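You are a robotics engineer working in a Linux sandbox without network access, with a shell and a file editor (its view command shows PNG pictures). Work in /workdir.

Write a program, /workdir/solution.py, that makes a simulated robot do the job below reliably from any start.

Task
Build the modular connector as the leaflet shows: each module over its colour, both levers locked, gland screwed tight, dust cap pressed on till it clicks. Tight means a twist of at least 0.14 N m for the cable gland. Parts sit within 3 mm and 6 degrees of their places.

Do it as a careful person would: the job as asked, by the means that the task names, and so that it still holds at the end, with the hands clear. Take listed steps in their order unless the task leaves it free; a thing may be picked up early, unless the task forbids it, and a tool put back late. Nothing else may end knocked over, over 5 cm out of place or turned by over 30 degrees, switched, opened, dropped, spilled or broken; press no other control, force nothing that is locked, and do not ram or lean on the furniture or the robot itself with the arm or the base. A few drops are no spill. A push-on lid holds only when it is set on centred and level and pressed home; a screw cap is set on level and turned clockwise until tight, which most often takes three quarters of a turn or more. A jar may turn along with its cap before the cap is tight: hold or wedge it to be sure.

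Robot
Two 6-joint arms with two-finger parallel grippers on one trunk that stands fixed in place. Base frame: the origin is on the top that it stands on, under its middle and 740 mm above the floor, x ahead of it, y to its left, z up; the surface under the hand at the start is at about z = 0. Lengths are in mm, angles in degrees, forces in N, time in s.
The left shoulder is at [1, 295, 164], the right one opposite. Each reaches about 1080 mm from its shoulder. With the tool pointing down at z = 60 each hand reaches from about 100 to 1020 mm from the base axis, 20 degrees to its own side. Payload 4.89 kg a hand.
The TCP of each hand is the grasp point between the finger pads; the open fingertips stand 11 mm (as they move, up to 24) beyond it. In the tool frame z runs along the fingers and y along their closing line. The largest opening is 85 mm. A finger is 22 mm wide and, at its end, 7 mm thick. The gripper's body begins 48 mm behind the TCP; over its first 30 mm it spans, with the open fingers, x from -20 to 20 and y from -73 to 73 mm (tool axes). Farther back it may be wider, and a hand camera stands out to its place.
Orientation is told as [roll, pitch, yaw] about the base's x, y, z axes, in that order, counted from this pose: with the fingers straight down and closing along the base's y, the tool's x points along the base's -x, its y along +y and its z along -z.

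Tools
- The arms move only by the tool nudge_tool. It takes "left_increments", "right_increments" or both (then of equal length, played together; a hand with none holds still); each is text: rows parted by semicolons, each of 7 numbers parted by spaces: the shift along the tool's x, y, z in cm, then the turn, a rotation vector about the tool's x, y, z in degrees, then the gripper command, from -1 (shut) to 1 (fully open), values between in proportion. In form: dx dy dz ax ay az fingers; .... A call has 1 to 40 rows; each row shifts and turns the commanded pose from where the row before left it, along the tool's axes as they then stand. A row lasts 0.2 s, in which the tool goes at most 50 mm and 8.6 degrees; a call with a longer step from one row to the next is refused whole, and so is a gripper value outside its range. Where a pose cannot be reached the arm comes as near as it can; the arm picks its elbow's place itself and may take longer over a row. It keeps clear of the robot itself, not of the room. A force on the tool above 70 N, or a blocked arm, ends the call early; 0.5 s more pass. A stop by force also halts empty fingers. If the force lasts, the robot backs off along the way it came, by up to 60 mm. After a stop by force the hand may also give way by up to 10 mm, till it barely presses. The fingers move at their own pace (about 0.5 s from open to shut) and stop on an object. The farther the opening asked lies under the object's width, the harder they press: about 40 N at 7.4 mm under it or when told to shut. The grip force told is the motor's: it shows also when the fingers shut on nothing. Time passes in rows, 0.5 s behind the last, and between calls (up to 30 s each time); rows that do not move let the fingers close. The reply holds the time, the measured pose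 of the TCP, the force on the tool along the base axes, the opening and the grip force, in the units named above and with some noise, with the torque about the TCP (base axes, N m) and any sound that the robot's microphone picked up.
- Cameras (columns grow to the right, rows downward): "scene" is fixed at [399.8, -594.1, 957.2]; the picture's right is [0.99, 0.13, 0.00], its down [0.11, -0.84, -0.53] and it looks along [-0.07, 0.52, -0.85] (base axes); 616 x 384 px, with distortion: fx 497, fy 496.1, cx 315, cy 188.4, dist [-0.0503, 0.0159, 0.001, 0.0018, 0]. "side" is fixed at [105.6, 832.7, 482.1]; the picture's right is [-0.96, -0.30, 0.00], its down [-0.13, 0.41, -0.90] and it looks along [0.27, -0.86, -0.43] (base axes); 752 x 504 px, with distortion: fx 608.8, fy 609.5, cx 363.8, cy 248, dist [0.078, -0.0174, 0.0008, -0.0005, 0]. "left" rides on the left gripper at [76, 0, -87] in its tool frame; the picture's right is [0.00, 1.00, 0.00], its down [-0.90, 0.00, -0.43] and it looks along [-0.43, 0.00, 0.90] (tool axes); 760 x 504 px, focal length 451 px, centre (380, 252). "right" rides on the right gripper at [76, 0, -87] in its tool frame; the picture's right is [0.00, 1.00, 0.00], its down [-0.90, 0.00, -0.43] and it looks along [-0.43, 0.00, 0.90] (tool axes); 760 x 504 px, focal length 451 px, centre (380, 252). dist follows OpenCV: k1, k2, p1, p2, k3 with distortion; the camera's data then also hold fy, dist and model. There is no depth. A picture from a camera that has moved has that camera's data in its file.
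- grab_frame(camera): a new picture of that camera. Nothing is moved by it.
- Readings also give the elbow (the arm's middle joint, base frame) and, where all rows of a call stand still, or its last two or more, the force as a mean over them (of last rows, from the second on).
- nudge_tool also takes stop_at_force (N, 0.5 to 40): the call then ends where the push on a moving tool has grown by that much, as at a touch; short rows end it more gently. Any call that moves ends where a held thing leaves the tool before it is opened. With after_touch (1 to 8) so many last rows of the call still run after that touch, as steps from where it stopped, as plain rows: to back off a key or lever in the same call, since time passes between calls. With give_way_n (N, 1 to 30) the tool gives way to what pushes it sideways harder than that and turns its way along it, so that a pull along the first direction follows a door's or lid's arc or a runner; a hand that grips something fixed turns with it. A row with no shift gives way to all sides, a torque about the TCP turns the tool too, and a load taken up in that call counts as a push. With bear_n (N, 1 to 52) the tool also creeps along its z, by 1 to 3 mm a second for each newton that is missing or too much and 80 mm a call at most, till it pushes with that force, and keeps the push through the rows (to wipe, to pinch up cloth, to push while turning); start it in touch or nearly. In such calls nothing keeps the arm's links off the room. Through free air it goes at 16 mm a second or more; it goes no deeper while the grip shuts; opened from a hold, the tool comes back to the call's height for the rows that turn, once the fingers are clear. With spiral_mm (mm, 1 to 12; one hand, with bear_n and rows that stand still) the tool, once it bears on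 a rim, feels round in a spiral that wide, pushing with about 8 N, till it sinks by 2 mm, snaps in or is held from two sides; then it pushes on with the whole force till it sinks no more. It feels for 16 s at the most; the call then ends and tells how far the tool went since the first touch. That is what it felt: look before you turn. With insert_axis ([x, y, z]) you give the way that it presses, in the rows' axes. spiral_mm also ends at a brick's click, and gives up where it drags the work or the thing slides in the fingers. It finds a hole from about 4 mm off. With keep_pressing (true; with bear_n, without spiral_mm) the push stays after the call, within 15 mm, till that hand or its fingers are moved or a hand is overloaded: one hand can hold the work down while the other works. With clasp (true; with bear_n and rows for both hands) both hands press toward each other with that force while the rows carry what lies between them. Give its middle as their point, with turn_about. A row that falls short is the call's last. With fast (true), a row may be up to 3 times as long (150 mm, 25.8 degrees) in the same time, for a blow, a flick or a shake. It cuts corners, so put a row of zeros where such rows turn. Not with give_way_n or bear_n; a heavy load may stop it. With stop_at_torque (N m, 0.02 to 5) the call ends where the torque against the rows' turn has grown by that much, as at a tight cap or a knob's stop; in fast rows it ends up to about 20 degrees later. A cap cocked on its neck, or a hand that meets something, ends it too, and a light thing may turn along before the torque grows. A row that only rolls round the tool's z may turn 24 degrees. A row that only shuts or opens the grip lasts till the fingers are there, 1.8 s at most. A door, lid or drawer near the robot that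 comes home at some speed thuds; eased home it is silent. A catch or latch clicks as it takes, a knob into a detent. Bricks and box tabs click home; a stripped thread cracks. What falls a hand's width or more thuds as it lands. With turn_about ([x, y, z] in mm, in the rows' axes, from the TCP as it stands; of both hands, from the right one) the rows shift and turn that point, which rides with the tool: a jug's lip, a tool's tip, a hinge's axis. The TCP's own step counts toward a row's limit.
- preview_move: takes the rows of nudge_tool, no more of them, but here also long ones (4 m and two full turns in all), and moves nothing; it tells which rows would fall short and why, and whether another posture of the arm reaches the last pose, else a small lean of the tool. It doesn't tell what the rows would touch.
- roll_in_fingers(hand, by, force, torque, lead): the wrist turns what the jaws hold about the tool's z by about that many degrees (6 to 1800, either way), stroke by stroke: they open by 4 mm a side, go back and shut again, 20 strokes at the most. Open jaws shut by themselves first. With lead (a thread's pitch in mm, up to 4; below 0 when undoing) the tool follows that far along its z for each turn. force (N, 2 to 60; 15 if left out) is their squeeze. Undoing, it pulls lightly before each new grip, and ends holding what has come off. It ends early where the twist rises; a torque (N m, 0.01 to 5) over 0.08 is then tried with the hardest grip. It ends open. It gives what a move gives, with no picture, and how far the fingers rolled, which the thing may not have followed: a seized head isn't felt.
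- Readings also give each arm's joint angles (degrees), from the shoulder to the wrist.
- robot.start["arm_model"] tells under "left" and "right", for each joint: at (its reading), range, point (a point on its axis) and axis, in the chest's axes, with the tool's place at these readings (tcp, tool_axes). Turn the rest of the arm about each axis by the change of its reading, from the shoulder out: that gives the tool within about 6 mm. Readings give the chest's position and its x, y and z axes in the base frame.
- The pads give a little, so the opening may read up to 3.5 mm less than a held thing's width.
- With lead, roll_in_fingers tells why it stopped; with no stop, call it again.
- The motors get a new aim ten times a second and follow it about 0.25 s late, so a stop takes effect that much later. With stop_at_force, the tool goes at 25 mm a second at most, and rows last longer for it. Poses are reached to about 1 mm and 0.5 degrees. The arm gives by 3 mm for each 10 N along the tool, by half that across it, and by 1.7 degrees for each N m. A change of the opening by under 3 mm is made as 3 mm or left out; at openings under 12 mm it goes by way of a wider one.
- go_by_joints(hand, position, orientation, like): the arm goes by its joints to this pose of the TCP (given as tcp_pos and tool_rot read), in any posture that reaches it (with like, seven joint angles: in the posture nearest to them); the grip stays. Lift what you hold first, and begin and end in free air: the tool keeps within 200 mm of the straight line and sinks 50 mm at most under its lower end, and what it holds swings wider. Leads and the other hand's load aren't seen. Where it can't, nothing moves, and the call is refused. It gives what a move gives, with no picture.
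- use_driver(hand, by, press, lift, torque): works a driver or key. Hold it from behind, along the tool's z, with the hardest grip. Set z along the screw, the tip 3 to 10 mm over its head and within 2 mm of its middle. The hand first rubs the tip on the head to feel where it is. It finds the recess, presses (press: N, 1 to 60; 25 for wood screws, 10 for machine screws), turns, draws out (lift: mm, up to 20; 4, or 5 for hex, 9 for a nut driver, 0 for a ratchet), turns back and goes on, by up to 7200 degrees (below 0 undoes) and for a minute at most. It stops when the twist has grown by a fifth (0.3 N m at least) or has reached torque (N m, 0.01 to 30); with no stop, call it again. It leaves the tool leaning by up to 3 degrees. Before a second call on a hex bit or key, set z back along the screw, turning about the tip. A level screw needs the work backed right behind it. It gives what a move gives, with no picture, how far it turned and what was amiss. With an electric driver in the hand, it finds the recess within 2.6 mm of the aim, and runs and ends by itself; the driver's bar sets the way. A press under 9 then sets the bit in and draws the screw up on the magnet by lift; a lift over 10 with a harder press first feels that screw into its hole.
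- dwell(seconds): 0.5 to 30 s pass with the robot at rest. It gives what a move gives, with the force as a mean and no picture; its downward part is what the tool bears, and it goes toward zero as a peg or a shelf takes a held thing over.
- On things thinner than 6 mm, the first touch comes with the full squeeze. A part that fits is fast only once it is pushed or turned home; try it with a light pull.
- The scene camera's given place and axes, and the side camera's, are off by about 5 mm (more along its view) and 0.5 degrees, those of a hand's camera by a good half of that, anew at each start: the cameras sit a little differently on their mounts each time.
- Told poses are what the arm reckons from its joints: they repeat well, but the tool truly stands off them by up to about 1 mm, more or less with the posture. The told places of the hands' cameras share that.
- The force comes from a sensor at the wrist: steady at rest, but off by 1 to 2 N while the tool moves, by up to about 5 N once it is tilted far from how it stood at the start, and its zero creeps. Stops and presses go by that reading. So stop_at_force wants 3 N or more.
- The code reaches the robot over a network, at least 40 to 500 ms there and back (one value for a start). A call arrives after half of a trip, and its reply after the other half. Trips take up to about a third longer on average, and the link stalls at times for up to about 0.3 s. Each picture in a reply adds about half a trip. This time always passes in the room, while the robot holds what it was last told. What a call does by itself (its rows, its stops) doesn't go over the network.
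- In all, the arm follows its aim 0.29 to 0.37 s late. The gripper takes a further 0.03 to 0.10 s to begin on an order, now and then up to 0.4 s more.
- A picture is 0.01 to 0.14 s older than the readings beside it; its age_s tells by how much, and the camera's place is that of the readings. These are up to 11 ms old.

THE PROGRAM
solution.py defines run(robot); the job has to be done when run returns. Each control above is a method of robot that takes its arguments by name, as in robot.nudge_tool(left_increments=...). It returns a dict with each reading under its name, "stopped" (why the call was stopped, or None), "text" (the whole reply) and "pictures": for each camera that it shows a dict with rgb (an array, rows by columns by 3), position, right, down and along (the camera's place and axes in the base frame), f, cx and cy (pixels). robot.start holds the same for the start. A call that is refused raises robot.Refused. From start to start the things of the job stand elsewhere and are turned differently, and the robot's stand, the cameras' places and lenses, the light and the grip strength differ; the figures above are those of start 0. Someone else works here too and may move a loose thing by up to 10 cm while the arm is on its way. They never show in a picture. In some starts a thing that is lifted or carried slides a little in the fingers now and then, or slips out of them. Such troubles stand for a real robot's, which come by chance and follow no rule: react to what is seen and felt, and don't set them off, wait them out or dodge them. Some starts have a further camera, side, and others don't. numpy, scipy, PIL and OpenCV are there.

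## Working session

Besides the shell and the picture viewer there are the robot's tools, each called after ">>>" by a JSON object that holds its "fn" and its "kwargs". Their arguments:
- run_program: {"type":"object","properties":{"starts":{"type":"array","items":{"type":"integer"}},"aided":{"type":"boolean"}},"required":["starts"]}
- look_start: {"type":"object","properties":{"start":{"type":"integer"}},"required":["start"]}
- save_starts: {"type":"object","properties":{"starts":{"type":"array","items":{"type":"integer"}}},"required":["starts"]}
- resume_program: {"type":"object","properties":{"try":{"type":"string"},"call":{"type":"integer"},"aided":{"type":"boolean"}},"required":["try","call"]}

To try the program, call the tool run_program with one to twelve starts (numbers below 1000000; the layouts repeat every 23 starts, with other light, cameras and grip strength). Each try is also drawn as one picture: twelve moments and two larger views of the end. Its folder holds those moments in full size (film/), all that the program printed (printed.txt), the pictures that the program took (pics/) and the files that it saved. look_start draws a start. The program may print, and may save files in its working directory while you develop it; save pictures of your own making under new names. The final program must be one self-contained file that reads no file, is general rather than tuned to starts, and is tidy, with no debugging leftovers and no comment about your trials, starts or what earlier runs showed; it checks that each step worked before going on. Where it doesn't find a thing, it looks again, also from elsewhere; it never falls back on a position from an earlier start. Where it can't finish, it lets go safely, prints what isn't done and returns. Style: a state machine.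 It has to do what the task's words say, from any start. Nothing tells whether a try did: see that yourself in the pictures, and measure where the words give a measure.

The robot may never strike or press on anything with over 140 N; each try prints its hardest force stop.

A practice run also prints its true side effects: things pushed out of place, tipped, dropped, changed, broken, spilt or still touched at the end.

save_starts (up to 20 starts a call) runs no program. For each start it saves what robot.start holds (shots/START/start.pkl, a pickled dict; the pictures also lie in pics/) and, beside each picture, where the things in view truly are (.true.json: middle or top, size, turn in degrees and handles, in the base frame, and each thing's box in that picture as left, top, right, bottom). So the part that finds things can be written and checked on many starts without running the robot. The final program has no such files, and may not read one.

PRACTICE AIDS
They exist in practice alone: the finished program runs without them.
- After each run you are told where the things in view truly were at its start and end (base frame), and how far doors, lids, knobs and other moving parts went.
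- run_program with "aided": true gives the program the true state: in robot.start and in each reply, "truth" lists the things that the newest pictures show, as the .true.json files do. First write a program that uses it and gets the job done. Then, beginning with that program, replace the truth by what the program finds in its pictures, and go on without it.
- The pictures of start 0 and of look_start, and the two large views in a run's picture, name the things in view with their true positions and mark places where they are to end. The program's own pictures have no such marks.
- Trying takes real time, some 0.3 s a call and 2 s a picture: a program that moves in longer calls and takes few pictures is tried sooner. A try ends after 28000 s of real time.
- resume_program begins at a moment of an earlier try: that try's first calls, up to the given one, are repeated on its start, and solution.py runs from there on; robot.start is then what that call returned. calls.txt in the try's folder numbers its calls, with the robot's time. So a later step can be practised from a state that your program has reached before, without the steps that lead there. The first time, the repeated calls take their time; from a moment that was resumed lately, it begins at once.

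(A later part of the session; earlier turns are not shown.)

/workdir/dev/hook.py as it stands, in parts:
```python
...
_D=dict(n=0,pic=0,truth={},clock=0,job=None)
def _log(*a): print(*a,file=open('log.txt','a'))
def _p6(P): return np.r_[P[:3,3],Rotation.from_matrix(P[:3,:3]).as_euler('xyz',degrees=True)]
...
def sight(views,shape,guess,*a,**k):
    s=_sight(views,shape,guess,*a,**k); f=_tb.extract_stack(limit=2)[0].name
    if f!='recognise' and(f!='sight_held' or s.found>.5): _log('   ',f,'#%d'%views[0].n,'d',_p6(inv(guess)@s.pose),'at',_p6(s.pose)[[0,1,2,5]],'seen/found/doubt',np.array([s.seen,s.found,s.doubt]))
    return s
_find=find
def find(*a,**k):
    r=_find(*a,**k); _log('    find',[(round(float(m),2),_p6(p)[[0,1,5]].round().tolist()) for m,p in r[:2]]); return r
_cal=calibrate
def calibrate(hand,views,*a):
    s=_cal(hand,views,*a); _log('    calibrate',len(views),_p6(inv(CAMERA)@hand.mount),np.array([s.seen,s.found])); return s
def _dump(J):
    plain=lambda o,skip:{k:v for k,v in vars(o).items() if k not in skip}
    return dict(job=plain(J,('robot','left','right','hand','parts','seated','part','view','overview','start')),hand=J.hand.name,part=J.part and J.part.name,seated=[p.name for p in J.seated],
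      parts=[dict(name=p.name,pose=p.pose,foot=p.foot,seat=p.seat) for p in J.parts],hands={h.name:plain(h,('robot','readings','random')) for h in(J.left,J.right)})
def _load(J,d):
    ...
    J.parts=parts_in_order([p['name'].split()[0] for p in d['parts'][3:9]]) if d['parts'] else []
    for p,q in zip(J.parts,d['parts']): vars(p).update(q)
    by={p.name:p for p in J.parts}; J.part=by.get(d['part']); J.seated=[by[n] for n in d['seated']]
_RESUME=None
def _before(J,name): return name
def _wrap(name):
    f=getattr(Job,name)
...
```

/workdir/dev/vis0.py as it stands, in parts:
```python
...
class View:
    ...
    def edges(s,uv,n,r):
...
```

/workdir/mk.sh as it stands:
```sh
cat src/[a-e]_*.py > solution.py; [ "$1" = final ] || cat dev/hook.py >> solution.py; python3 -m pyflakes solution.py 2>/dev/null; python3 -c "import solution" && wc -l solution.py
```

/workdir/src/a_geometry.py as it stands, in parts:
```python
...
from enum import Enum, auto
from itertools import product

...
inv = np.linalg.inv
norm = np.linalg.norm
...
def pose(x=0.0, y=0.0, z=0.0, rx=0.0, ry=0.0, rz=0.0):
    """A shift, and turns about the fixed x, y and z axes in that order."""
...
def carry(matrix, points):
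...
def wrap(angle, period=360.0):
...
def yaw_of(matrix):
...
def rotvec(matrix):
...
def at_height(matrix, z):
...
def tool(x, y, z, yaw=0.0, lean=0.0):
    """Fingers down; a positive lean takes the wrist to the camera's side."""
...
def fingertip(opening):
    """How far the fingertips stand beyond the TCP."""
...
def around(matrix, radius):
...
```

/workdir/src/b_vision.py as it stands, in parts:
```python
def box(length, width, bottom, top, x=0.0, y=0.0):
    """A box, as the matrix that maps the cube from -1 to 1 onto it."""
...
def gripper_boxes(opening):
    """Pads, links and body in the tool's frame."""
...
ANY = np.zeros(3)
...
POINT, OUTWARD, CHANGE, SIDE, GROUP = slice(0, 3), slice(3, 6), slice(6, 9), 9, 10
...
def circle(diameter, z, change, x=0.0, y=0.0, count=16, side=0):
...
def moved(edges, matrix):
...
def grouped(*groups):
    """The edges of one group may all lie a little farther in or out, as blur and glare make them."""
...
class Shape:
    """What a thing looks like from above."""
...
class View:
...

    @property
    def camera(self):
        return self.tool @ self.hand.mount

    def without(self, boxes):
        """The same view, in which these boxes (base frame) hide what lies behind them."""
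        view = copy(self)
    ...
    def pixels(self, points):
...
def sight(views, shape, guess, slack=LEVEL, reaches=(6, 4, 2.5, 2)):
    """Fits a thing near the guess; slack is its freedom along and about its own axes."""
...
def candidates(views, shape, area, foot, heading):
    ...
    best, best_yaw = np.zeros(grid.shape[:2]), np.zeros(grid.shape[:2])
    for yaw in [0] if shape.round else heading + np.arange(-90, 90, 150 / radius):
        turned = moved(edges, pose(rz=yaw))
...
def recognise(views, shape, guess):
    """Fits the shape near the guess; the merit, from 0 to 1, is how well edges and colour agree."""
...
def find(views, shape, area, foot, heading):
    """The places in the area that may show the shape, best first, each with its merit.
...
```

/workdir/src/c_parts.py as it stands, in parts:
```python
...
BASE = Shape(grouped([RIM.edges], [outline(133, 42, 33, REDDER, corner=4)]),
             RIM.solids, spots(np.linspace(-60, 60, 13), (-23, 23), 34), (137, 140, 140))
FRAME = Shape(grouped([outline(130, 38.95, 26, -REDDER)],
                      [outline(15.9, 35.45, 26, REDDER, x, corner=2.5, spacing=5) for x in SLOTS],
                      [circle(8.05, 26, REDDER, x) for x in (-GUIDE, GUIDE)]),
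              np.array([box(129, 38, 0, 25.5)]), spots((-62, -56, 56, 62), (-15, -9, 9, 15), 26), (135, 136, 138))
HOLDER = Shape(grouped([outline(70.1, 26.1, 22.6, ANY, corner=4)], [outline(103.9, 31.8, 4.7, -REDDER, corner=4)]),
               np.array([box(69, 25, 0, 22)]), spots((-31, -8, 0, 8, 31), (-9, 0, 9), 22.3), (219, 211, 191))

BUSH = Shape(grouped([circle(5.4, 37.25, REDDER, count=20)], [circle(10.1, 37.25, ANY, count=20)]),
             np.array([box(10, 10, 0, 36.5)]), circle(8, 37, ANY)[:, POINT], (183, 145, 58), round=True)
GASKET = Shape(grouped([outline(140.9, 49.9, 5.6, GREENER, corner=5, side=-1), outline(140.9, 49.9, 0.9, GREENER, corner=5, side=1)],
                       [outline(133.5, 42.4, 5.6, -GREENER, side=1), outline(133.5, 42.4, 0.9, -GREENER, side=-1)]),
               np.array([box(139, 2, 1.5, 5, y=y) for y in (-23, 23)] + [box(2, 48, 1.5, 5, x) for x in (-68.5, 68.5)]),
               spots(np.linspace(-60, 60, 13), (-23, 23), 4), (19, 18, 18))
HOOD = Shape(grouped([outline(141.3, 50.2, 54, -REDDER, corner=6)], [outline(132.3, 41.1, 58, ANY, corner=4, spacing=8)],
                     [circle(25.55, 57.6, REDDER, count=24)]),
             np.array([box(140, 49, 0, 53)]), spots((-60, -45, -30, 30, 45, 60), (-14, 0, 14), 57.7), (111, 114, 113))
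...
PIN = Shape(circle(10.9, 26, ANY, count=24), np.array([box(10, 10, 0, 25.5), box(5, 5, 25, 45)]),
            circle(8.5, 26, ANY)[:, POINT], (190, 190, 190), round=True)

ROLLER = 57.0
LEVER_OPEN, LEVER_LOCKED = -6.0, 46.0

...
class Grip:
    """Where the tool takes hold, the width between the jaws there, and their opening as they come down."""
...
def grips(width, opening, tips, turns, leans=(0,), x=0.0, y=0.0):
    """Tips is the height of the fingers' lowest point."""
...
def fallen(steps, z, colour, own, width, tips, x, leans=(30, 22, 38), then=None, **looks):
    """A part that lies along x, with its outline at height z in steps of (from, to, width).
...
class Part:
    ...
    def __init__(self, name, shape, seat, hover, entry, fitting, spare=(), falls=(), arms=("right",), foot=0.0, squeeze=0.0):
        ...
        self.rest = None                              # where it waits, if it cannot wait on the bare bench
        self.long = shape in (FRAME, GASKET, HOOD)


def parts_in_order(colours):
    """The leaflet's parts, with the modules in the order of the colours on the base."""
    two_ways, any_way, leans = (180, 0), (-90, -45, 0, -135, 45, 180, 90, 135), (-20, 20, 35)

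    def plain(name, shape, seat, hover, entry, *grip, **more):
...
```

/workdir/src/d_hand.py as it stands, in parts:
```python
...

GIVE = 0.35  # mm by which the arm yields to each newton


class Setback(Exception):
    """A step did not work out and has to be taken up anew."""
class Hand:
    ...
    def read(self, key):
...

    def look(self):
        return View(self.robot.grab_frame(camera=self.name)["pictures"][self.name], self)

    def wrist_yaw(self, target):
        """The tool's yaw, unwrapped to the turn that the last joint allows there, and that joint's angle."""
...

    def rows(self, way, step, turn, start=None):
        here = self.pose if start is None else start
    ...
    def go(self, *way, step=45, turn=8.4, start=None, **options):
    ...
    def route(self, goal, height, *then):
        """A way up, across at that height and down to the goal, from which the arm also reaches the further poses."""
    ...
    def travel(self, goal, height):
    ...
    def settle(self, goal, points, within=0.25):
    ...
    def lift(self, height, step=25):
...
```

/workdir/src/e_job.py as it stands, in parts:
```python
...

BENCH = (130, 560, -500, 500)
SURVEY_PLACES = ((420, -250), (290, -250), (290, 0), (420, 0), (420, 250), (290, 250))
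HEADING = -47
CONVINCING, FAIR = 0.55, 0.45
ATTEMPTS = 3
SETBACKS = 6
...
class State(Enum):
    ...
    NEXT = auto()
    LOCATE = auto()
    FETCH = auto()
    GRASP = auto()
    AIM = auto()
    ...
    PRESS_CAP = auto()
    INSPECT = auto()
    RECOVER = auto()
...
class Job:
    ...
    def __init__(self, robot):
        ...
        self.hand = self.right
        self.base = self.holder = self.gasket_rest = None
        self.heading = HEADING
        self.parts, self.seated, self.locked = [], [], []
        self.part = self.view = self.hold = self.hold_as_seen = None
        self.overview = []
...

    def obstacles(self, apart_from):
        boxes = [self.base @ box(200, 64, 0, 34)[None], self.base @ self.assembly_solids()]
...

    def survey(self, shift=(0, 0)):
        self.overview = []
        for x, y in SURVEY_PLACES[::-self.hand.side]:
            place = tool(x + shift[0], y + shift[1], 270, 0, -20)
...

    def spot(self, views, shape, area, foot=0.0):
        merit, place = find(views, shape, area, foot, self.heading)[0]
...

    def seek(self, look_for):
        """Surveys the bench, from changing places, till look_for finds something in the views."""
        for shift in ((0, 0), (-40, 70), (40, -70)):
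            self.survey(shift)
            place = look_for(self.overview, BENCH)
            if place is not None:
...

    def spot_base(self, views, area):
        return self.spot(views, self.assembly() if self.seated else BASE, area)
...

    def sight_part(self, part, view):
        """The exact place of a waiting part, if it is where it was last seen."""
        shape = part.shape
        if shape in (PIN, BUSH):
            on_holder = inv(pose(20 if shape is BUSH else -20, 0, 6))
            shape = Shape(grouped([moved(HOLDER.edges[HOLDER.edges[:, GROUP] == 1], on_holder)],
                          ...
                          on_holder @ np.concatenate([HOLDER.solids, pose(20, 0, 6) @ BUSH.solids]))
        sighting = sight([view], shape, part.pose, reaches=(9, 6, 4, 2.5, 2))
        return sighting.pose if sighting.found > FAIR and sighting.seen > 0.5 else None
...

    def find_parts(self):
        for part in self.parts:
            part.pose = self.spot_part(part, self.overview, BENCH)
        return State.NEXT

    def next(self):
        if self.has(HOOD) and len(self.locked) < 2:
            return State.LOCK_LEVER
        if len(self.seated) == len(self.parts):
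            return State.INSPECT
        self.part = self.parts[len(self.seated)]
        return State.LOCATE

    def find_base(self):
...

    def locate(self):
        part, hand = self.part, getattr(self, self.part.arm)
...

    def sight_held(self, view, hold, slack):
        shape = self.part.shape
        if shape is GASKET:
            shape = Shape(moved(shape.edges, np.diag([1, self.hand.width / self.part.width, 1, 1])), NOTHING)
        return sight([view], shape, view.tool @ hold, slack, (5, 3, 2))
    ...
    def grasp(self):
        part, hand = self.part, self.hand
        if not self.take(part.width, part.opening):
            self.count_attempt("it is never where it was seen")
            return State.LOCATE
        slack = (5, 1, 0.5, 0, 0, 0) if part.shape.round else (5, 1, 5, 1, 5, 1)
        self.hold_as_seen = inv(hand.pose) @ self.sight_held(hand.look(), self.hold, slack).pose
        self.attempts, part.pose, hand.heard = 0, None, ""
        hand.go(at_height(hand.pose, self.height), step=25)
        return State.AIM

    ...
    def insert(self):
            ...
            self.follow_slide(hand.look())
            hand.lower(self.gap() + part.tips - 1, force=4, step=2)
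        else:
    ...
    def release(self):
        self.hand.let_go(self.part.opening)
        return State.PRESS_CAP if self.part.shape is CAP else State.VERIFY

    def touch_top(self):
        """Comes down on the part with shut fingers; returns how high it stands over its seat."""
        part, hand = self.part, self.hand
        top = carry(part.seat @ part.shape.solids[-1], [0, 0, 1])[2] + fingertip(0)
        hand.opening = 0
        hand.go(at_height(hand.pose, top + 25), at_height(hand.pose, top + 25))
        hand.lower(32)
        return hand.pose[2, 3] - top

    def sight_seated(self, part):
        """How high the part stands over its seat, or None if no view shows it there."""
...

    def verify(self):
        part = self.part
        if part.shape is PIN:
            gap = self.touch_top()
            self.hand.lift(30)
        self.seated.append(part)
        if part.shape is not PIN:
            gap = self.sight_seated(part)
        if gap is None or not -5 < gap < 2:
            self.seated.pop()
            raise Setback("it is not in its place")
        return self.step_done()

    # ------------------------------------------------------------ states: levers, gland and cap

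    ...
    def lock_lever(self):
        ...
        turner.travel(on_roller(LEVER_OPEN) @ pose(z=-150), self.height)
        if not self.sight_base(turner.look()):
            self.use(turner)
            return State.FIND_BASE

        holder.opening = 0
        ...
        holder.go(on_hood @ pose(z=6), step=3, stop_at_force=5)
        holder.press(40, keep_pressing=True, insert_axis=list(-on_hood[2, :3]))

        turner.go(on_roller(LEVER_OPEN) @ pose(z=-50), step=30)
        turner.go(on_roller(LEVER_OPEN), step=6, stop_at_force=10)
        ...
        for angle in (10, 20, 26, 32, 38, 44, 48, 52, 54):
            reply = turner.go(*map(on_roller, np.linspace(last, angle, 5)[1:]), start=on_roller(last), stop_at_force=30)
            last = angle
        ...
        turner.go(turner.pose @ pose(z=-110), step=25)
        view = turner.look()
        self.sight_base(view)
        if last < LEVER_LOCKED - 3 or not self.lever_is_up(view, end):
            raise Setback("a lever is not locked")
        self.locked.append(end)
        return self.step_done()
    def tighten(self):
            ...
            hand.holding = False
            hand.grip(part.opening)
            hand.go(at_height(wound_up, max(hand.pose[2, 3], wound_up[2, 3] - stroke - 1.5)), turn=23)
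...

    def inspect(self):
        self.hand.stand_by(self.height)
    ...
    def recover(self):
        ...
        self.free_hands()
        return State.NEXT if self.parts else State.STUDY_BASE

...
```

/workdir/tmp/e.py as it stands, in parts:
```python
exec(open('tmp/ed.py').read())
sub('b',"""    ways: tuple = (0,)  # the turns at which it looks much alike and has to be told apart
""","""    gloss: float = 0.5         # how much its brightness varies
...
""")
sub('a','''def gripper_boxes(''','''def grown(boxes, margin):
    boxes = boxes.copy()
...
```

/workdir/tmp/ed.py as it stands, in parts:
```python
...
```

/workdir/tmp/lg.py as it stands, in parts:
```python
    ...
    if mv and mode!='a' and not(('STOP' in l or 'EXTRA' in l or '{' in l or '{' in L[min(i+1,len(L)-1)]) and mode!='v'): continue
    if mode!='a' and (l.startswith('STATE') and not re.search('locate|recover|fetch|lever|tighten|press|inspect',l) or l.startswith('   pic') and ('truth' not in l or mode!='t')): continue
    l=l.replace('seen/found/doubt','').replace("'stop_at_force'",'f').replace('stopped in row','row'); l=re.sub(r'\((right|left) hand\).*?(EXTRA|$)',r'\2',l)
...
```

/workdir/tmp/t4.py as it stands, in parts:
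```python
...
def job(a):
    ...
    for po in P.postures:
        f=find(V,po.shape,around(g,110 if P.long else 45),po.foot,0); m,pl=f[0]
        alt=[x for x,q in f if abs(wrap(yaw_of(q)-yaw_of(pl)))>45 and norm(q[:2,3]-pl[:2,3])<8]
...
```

View /workdir/tmp/m.png

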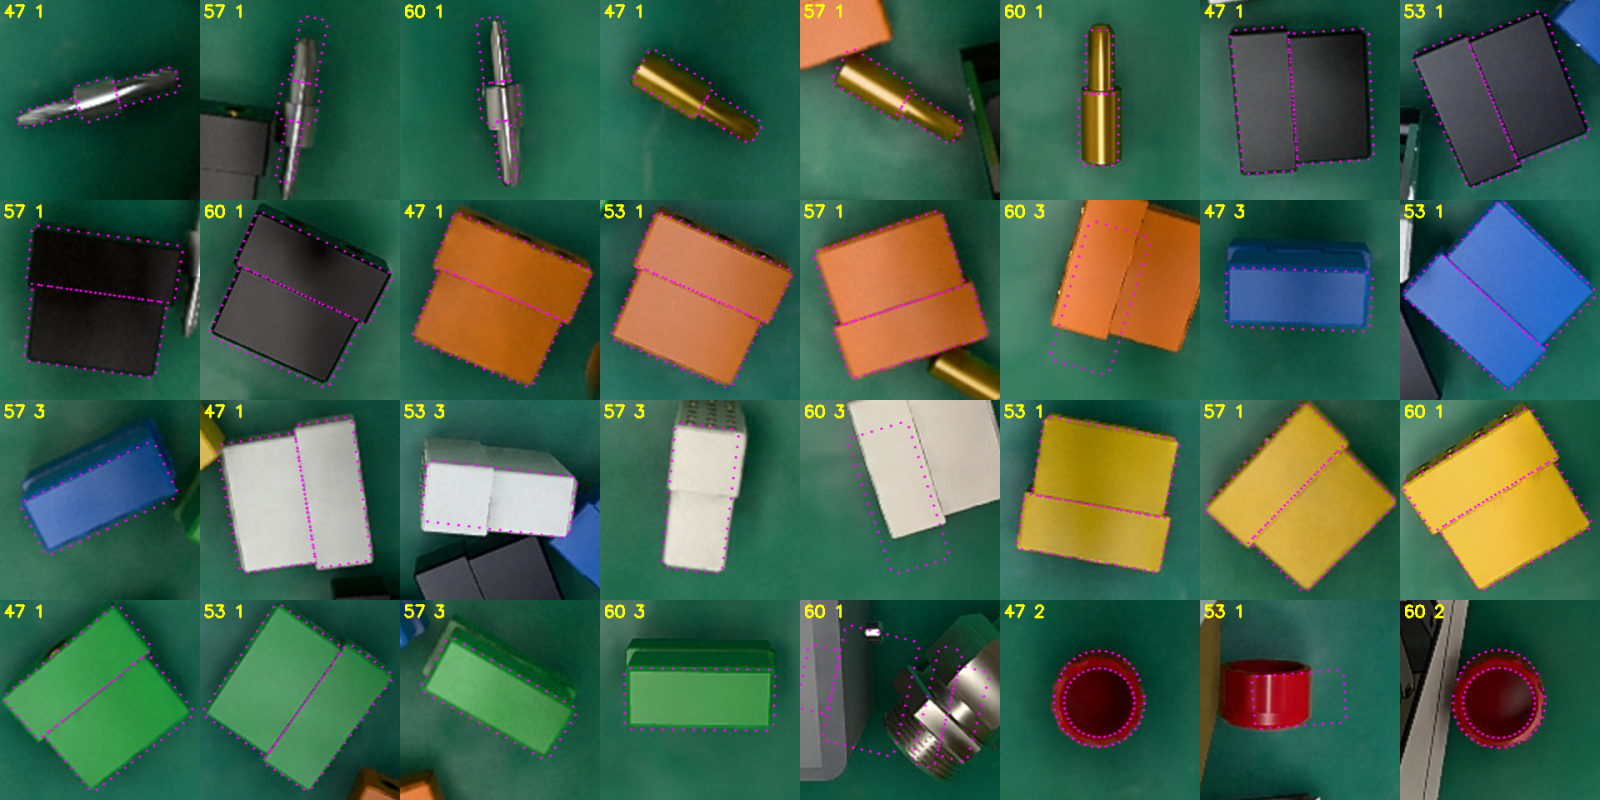

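```bash
cd /workdir && python3 - <<'EOF'
s=open('tmp/e.py').read(); i=s.index("sub('a','''def gripper_boxes(")
s="exec(open('tmp/ed.py').read())\n"+s[i:].replace("sub('a','''def gripper_boxes(","sub('b','''def gripper_boxes(")
exec(s)
EOF
grep -n "^def \|^# --" src/a_geometry.py src/b_vision.py | head -24
python3 - <<'EOF'
s=open('/workdir/tmp/t4.py').read()
s=s.replace("f=find(V,po.shape,around(g,110 if P.long else 45),po.foot,0); m,pl=f[0]",
"""f=[]
        for m,pl in find(V,po.shape,around(g,110 if P.long else 45),po.foot,0):
            j=sight(V,po.shape,pl); f.append(((m*j.found)**.5,j.pose))
        f.sort(key=lambda x:-x[0]); m,pl=f[0]""")
open('/workdir/tmp/t4.py','w').write(s)
EOF
python3 tmp/t4.py module,guide,gland,cap | sed 's/ modu*[le]*//' | paste - -
```

```text
src/a_geometry.py:17:# ---------------------------------------------------------------- geometry
src/a_geometry.py:24:def pose(x=0.0, y=0.0, z=0.0, rx=0.0, ry=0.0, rz=0.0):
src/a_geometry.py:32:def carry(matrix, points):
src/a_geometry.py:36:def wrap(angle, period=360.0):
src/a_geometry.py:40:def yaw_of(matrix):
src/a_geometry.py:44:def rotvec(matrix):
src/a_geometry.py:48:def at_height(matrix, z):
src/a_geometry.py:52:def tool(x, y, z, yaw=0.0, lean=0.0):
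src/a_geometry.py:57:def fingertip(opening):
src/a_geometry.py:62:def with_yaw(matrix, yaw):
src/a_geometry.py:66:def around(matrix, radius):
src/b_vision.py:3:def box(length, width, bottom, top, x=0.0, y=0.0):
src/b_vision.py:8:def grown(boxes, margin):
src/b_vision.py:14:def collide(these, those):
src/b_vision.py:24:def gripper_boxes(opening):
src/b_vision.py:35:def hidden(points, boxes):
src/b_vision.py:45:# ---------------------------------------------------------------- seeing
src/b_vision.py:64:def outline(length, width, z, change, x=0.0, corner=3.0, spacing=4.0, side=0):
src/b_vision.py:74:def circle(diameter, z, change, x=0.0, y=0.0, count=16, side=0):
src/b_vision.py:80:def moved(edges, matrix):
src/b_vision.py:86:def grouped(*groups):
src/b_vision.py:92:def swollen(edges, swells):
src/b_vision.py:96:def joined(*edge_sets):
src/b_vision.py:204:def by_direction(edges):
47 guide pin  t 90 z 5 best1 0.32 0.76/0.49 d[ 0.2 -0.4]	57 guide pin  t 90 z 6 best1 0.26 0.59/0.40 d[1.2 0.4]
60 guide pin  t 90 z 6 best1 0.35 0.70/0.42 d[ 0.  -0.4]	47 guide bush t 90 z 6 best1 0.23 0.67/0.39 d[0.1 0. ]
57 guide bush t 90 z 6 best1 0.31 0.48/0.30 d[ 0.6 -0.2]	60 guide bush t 90 z 6 best1 0.17 0.62/0.25 d[ 0.3 -0.5]
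47 black t 88 z 8 best1 0.34 0.74/0.57 0.39 d[-0.9 -0.2]	53 black t 88 z 8 best1 0.42 0.75/0.58 0.42 d[-1.  -0.6]
57 black t 88 z 8 best1 0.35 0.69/0.59 0.44 d[ 0.6 -0.6]	60 black t 88 z 8 best1 0.28 0.86/0.61 0.31 d[0.2 0.8]
47 orange t 88 z 8 best1 0.29 0.78/0.47 0.40 d[-0.2  0.2]	53 orange t 88 z 8 best1 0.32/0.31 0.89/0.57 0.38 d[ 0.2 -0.1]
57 orange t 88 z 8 best1 0.33 0.78/0.56 0.45 d[ 0.4 -0.6]	60 orange t 88 z 8 best1 0.36 0.88/0.61 0.43 d[-0.6  0.2]
47 blue t180 z18 best2 0.41 0.39/0.36 0.79 d[-0.9  0.5]	53 blue t 88 z 8 best1 0.28/0.24 0.75/0.57 0.41 d[-0.4 -0.7]
57 blue t180 z18 best2 0.42 0.43/0.38 0.61 d[0.2 0.1]	60 blue t  0 z18 best0 0.85 0.25/0.22 0.45 d[0.6 0.4]
47 white t 88 z 8 best1 0.26 0.88/0.54 0.50/0.25 d[0.1 0.1]	53 white t 84 z19 best2 0.28 0.41/0.40 0.73/0.41 d[-1.5  0.2]
57 white t 84 z19 best2 0.33 0.36/0.34 0.63 d[0.6 1.7]	60 white t 88 z 8 best1 0.24 0.92/0.56 0.43 d[-0.2 -0.4]
47 yellow t  0 z18 best0 0.86 0.42/0.37 0.61 d[ 0.  -0.4]	53 yellow t 88 z 8 best1 0.34/0.29 0.91/0.59 0.35 d[-0.2 -0.4]
57 yellow t 88 z 8 best1 0.39 0.92/0.66 0.53/0.22 d[ 0.2 -0.2]	60 yellow t 88 z 8 best1 0.34/0.24 0.92/0.50 0.47 d[0.4 0.1]
47 green t 88 z 8 best1 0.32 0.77/0.59 0.59 d[-0.8  0. ]	53 green t 88 z 8 best1 0.29 0.82/0.55 0.61 d[0.1 0.3]
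57 green t180 z18 best2 0.42 0.37/0.32 0.65 d[1.  0.7]	60 green t180 z18 best2 0.44 0.26/0.25 0.87 d[ 0.9 -0.5]
47 cable glan t  0 z23 best0 0.84 0.04/0.04 d[-0.1 -0.7]	53 cable glan t  0 z23 best0 0.69 0.06/0.04 d[ 0.6 -0.2]
57 cable glan t  0 z23 best0 0.81 0.05/0.05 d[1.4 0.6]	60 cable glan t 93 z15 best1 0.28 0.48/0.29 d[-0.1  0. ]
47 dust cap   t180 z 7 best2 0.75 0.25/0.16 0.83 d[0.4 0.4]	53 dust cap   t 90 z12 best1 0.16 0.44/0.24 0.15 d[0.3 1.2]
57 dust cap   t  0 z 7 best0 0.63 0.19/0.17 0.43 d[ 1.3 -0. ]	60 dust cap   t180 z 7 best2 0.76 0.20/0.17 0.83 d[-0.1  0.6]
```

```bash
cd /workdir && cat > tmp/t6.py <<'EOF'
exec(open('/workdir/tmp/off.py').read())
ims=[]
S2=Shape(grouped([circle(10.9,26.5,ANY,count=24)],[circle(4.6,43,ANY,count=12)]),np.array([box(10,10,0,25.5),box(3,3,25,42)]),circle(8.5,26,ANY)[:,POINT],(190,190,190),round=True,gloss=2)
for d in sorted(glob.glob('/workdir/runs/037*'))[:9]:
    if '62' in d: continue
    R=recs(d); o=[]
    for tag in('grasp:guide pin','grasp:guide bush'):
        V=[mkview(r) for r in R.values() if r['tag']==tag][:2]
        g=pose(375,-60,6)
        for sh in (PIN,S2):
            m,p=recognise(V,sh,g); j=sight(V,sh,p); o.append(round((m*j.found)**.5,2))
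        for v in V: ims.append(cv2.getRectSubPix(v.image[...,::-1].clip(0,255).astype(np.uint8),(100,100),tuple(map(float,v.pixels(carry(inv(v.camera),[375,-60,30]))))))
    print(d[-2:],np.array(o))
tile(ims[:24],12,size=(130,130))
EOF
python3 tmp/t6.py
```

```text
50 [0.78 0.65 0.56 0.51]
63 [0.75 0.74 0.21 0.19]
64 [0.74 0.7  0.47 0.23]
65 [0.94 0.77 0.52 0.4 ]
66 [0.99 0.73 0.45 0.42]
67 [0.86 0.62 0.47 0.27]
68 [0.95 0.65 0.24 0.26]
69 [0.75 0.64 0.51 0.19]
```

View /workdir/tmp/m.png

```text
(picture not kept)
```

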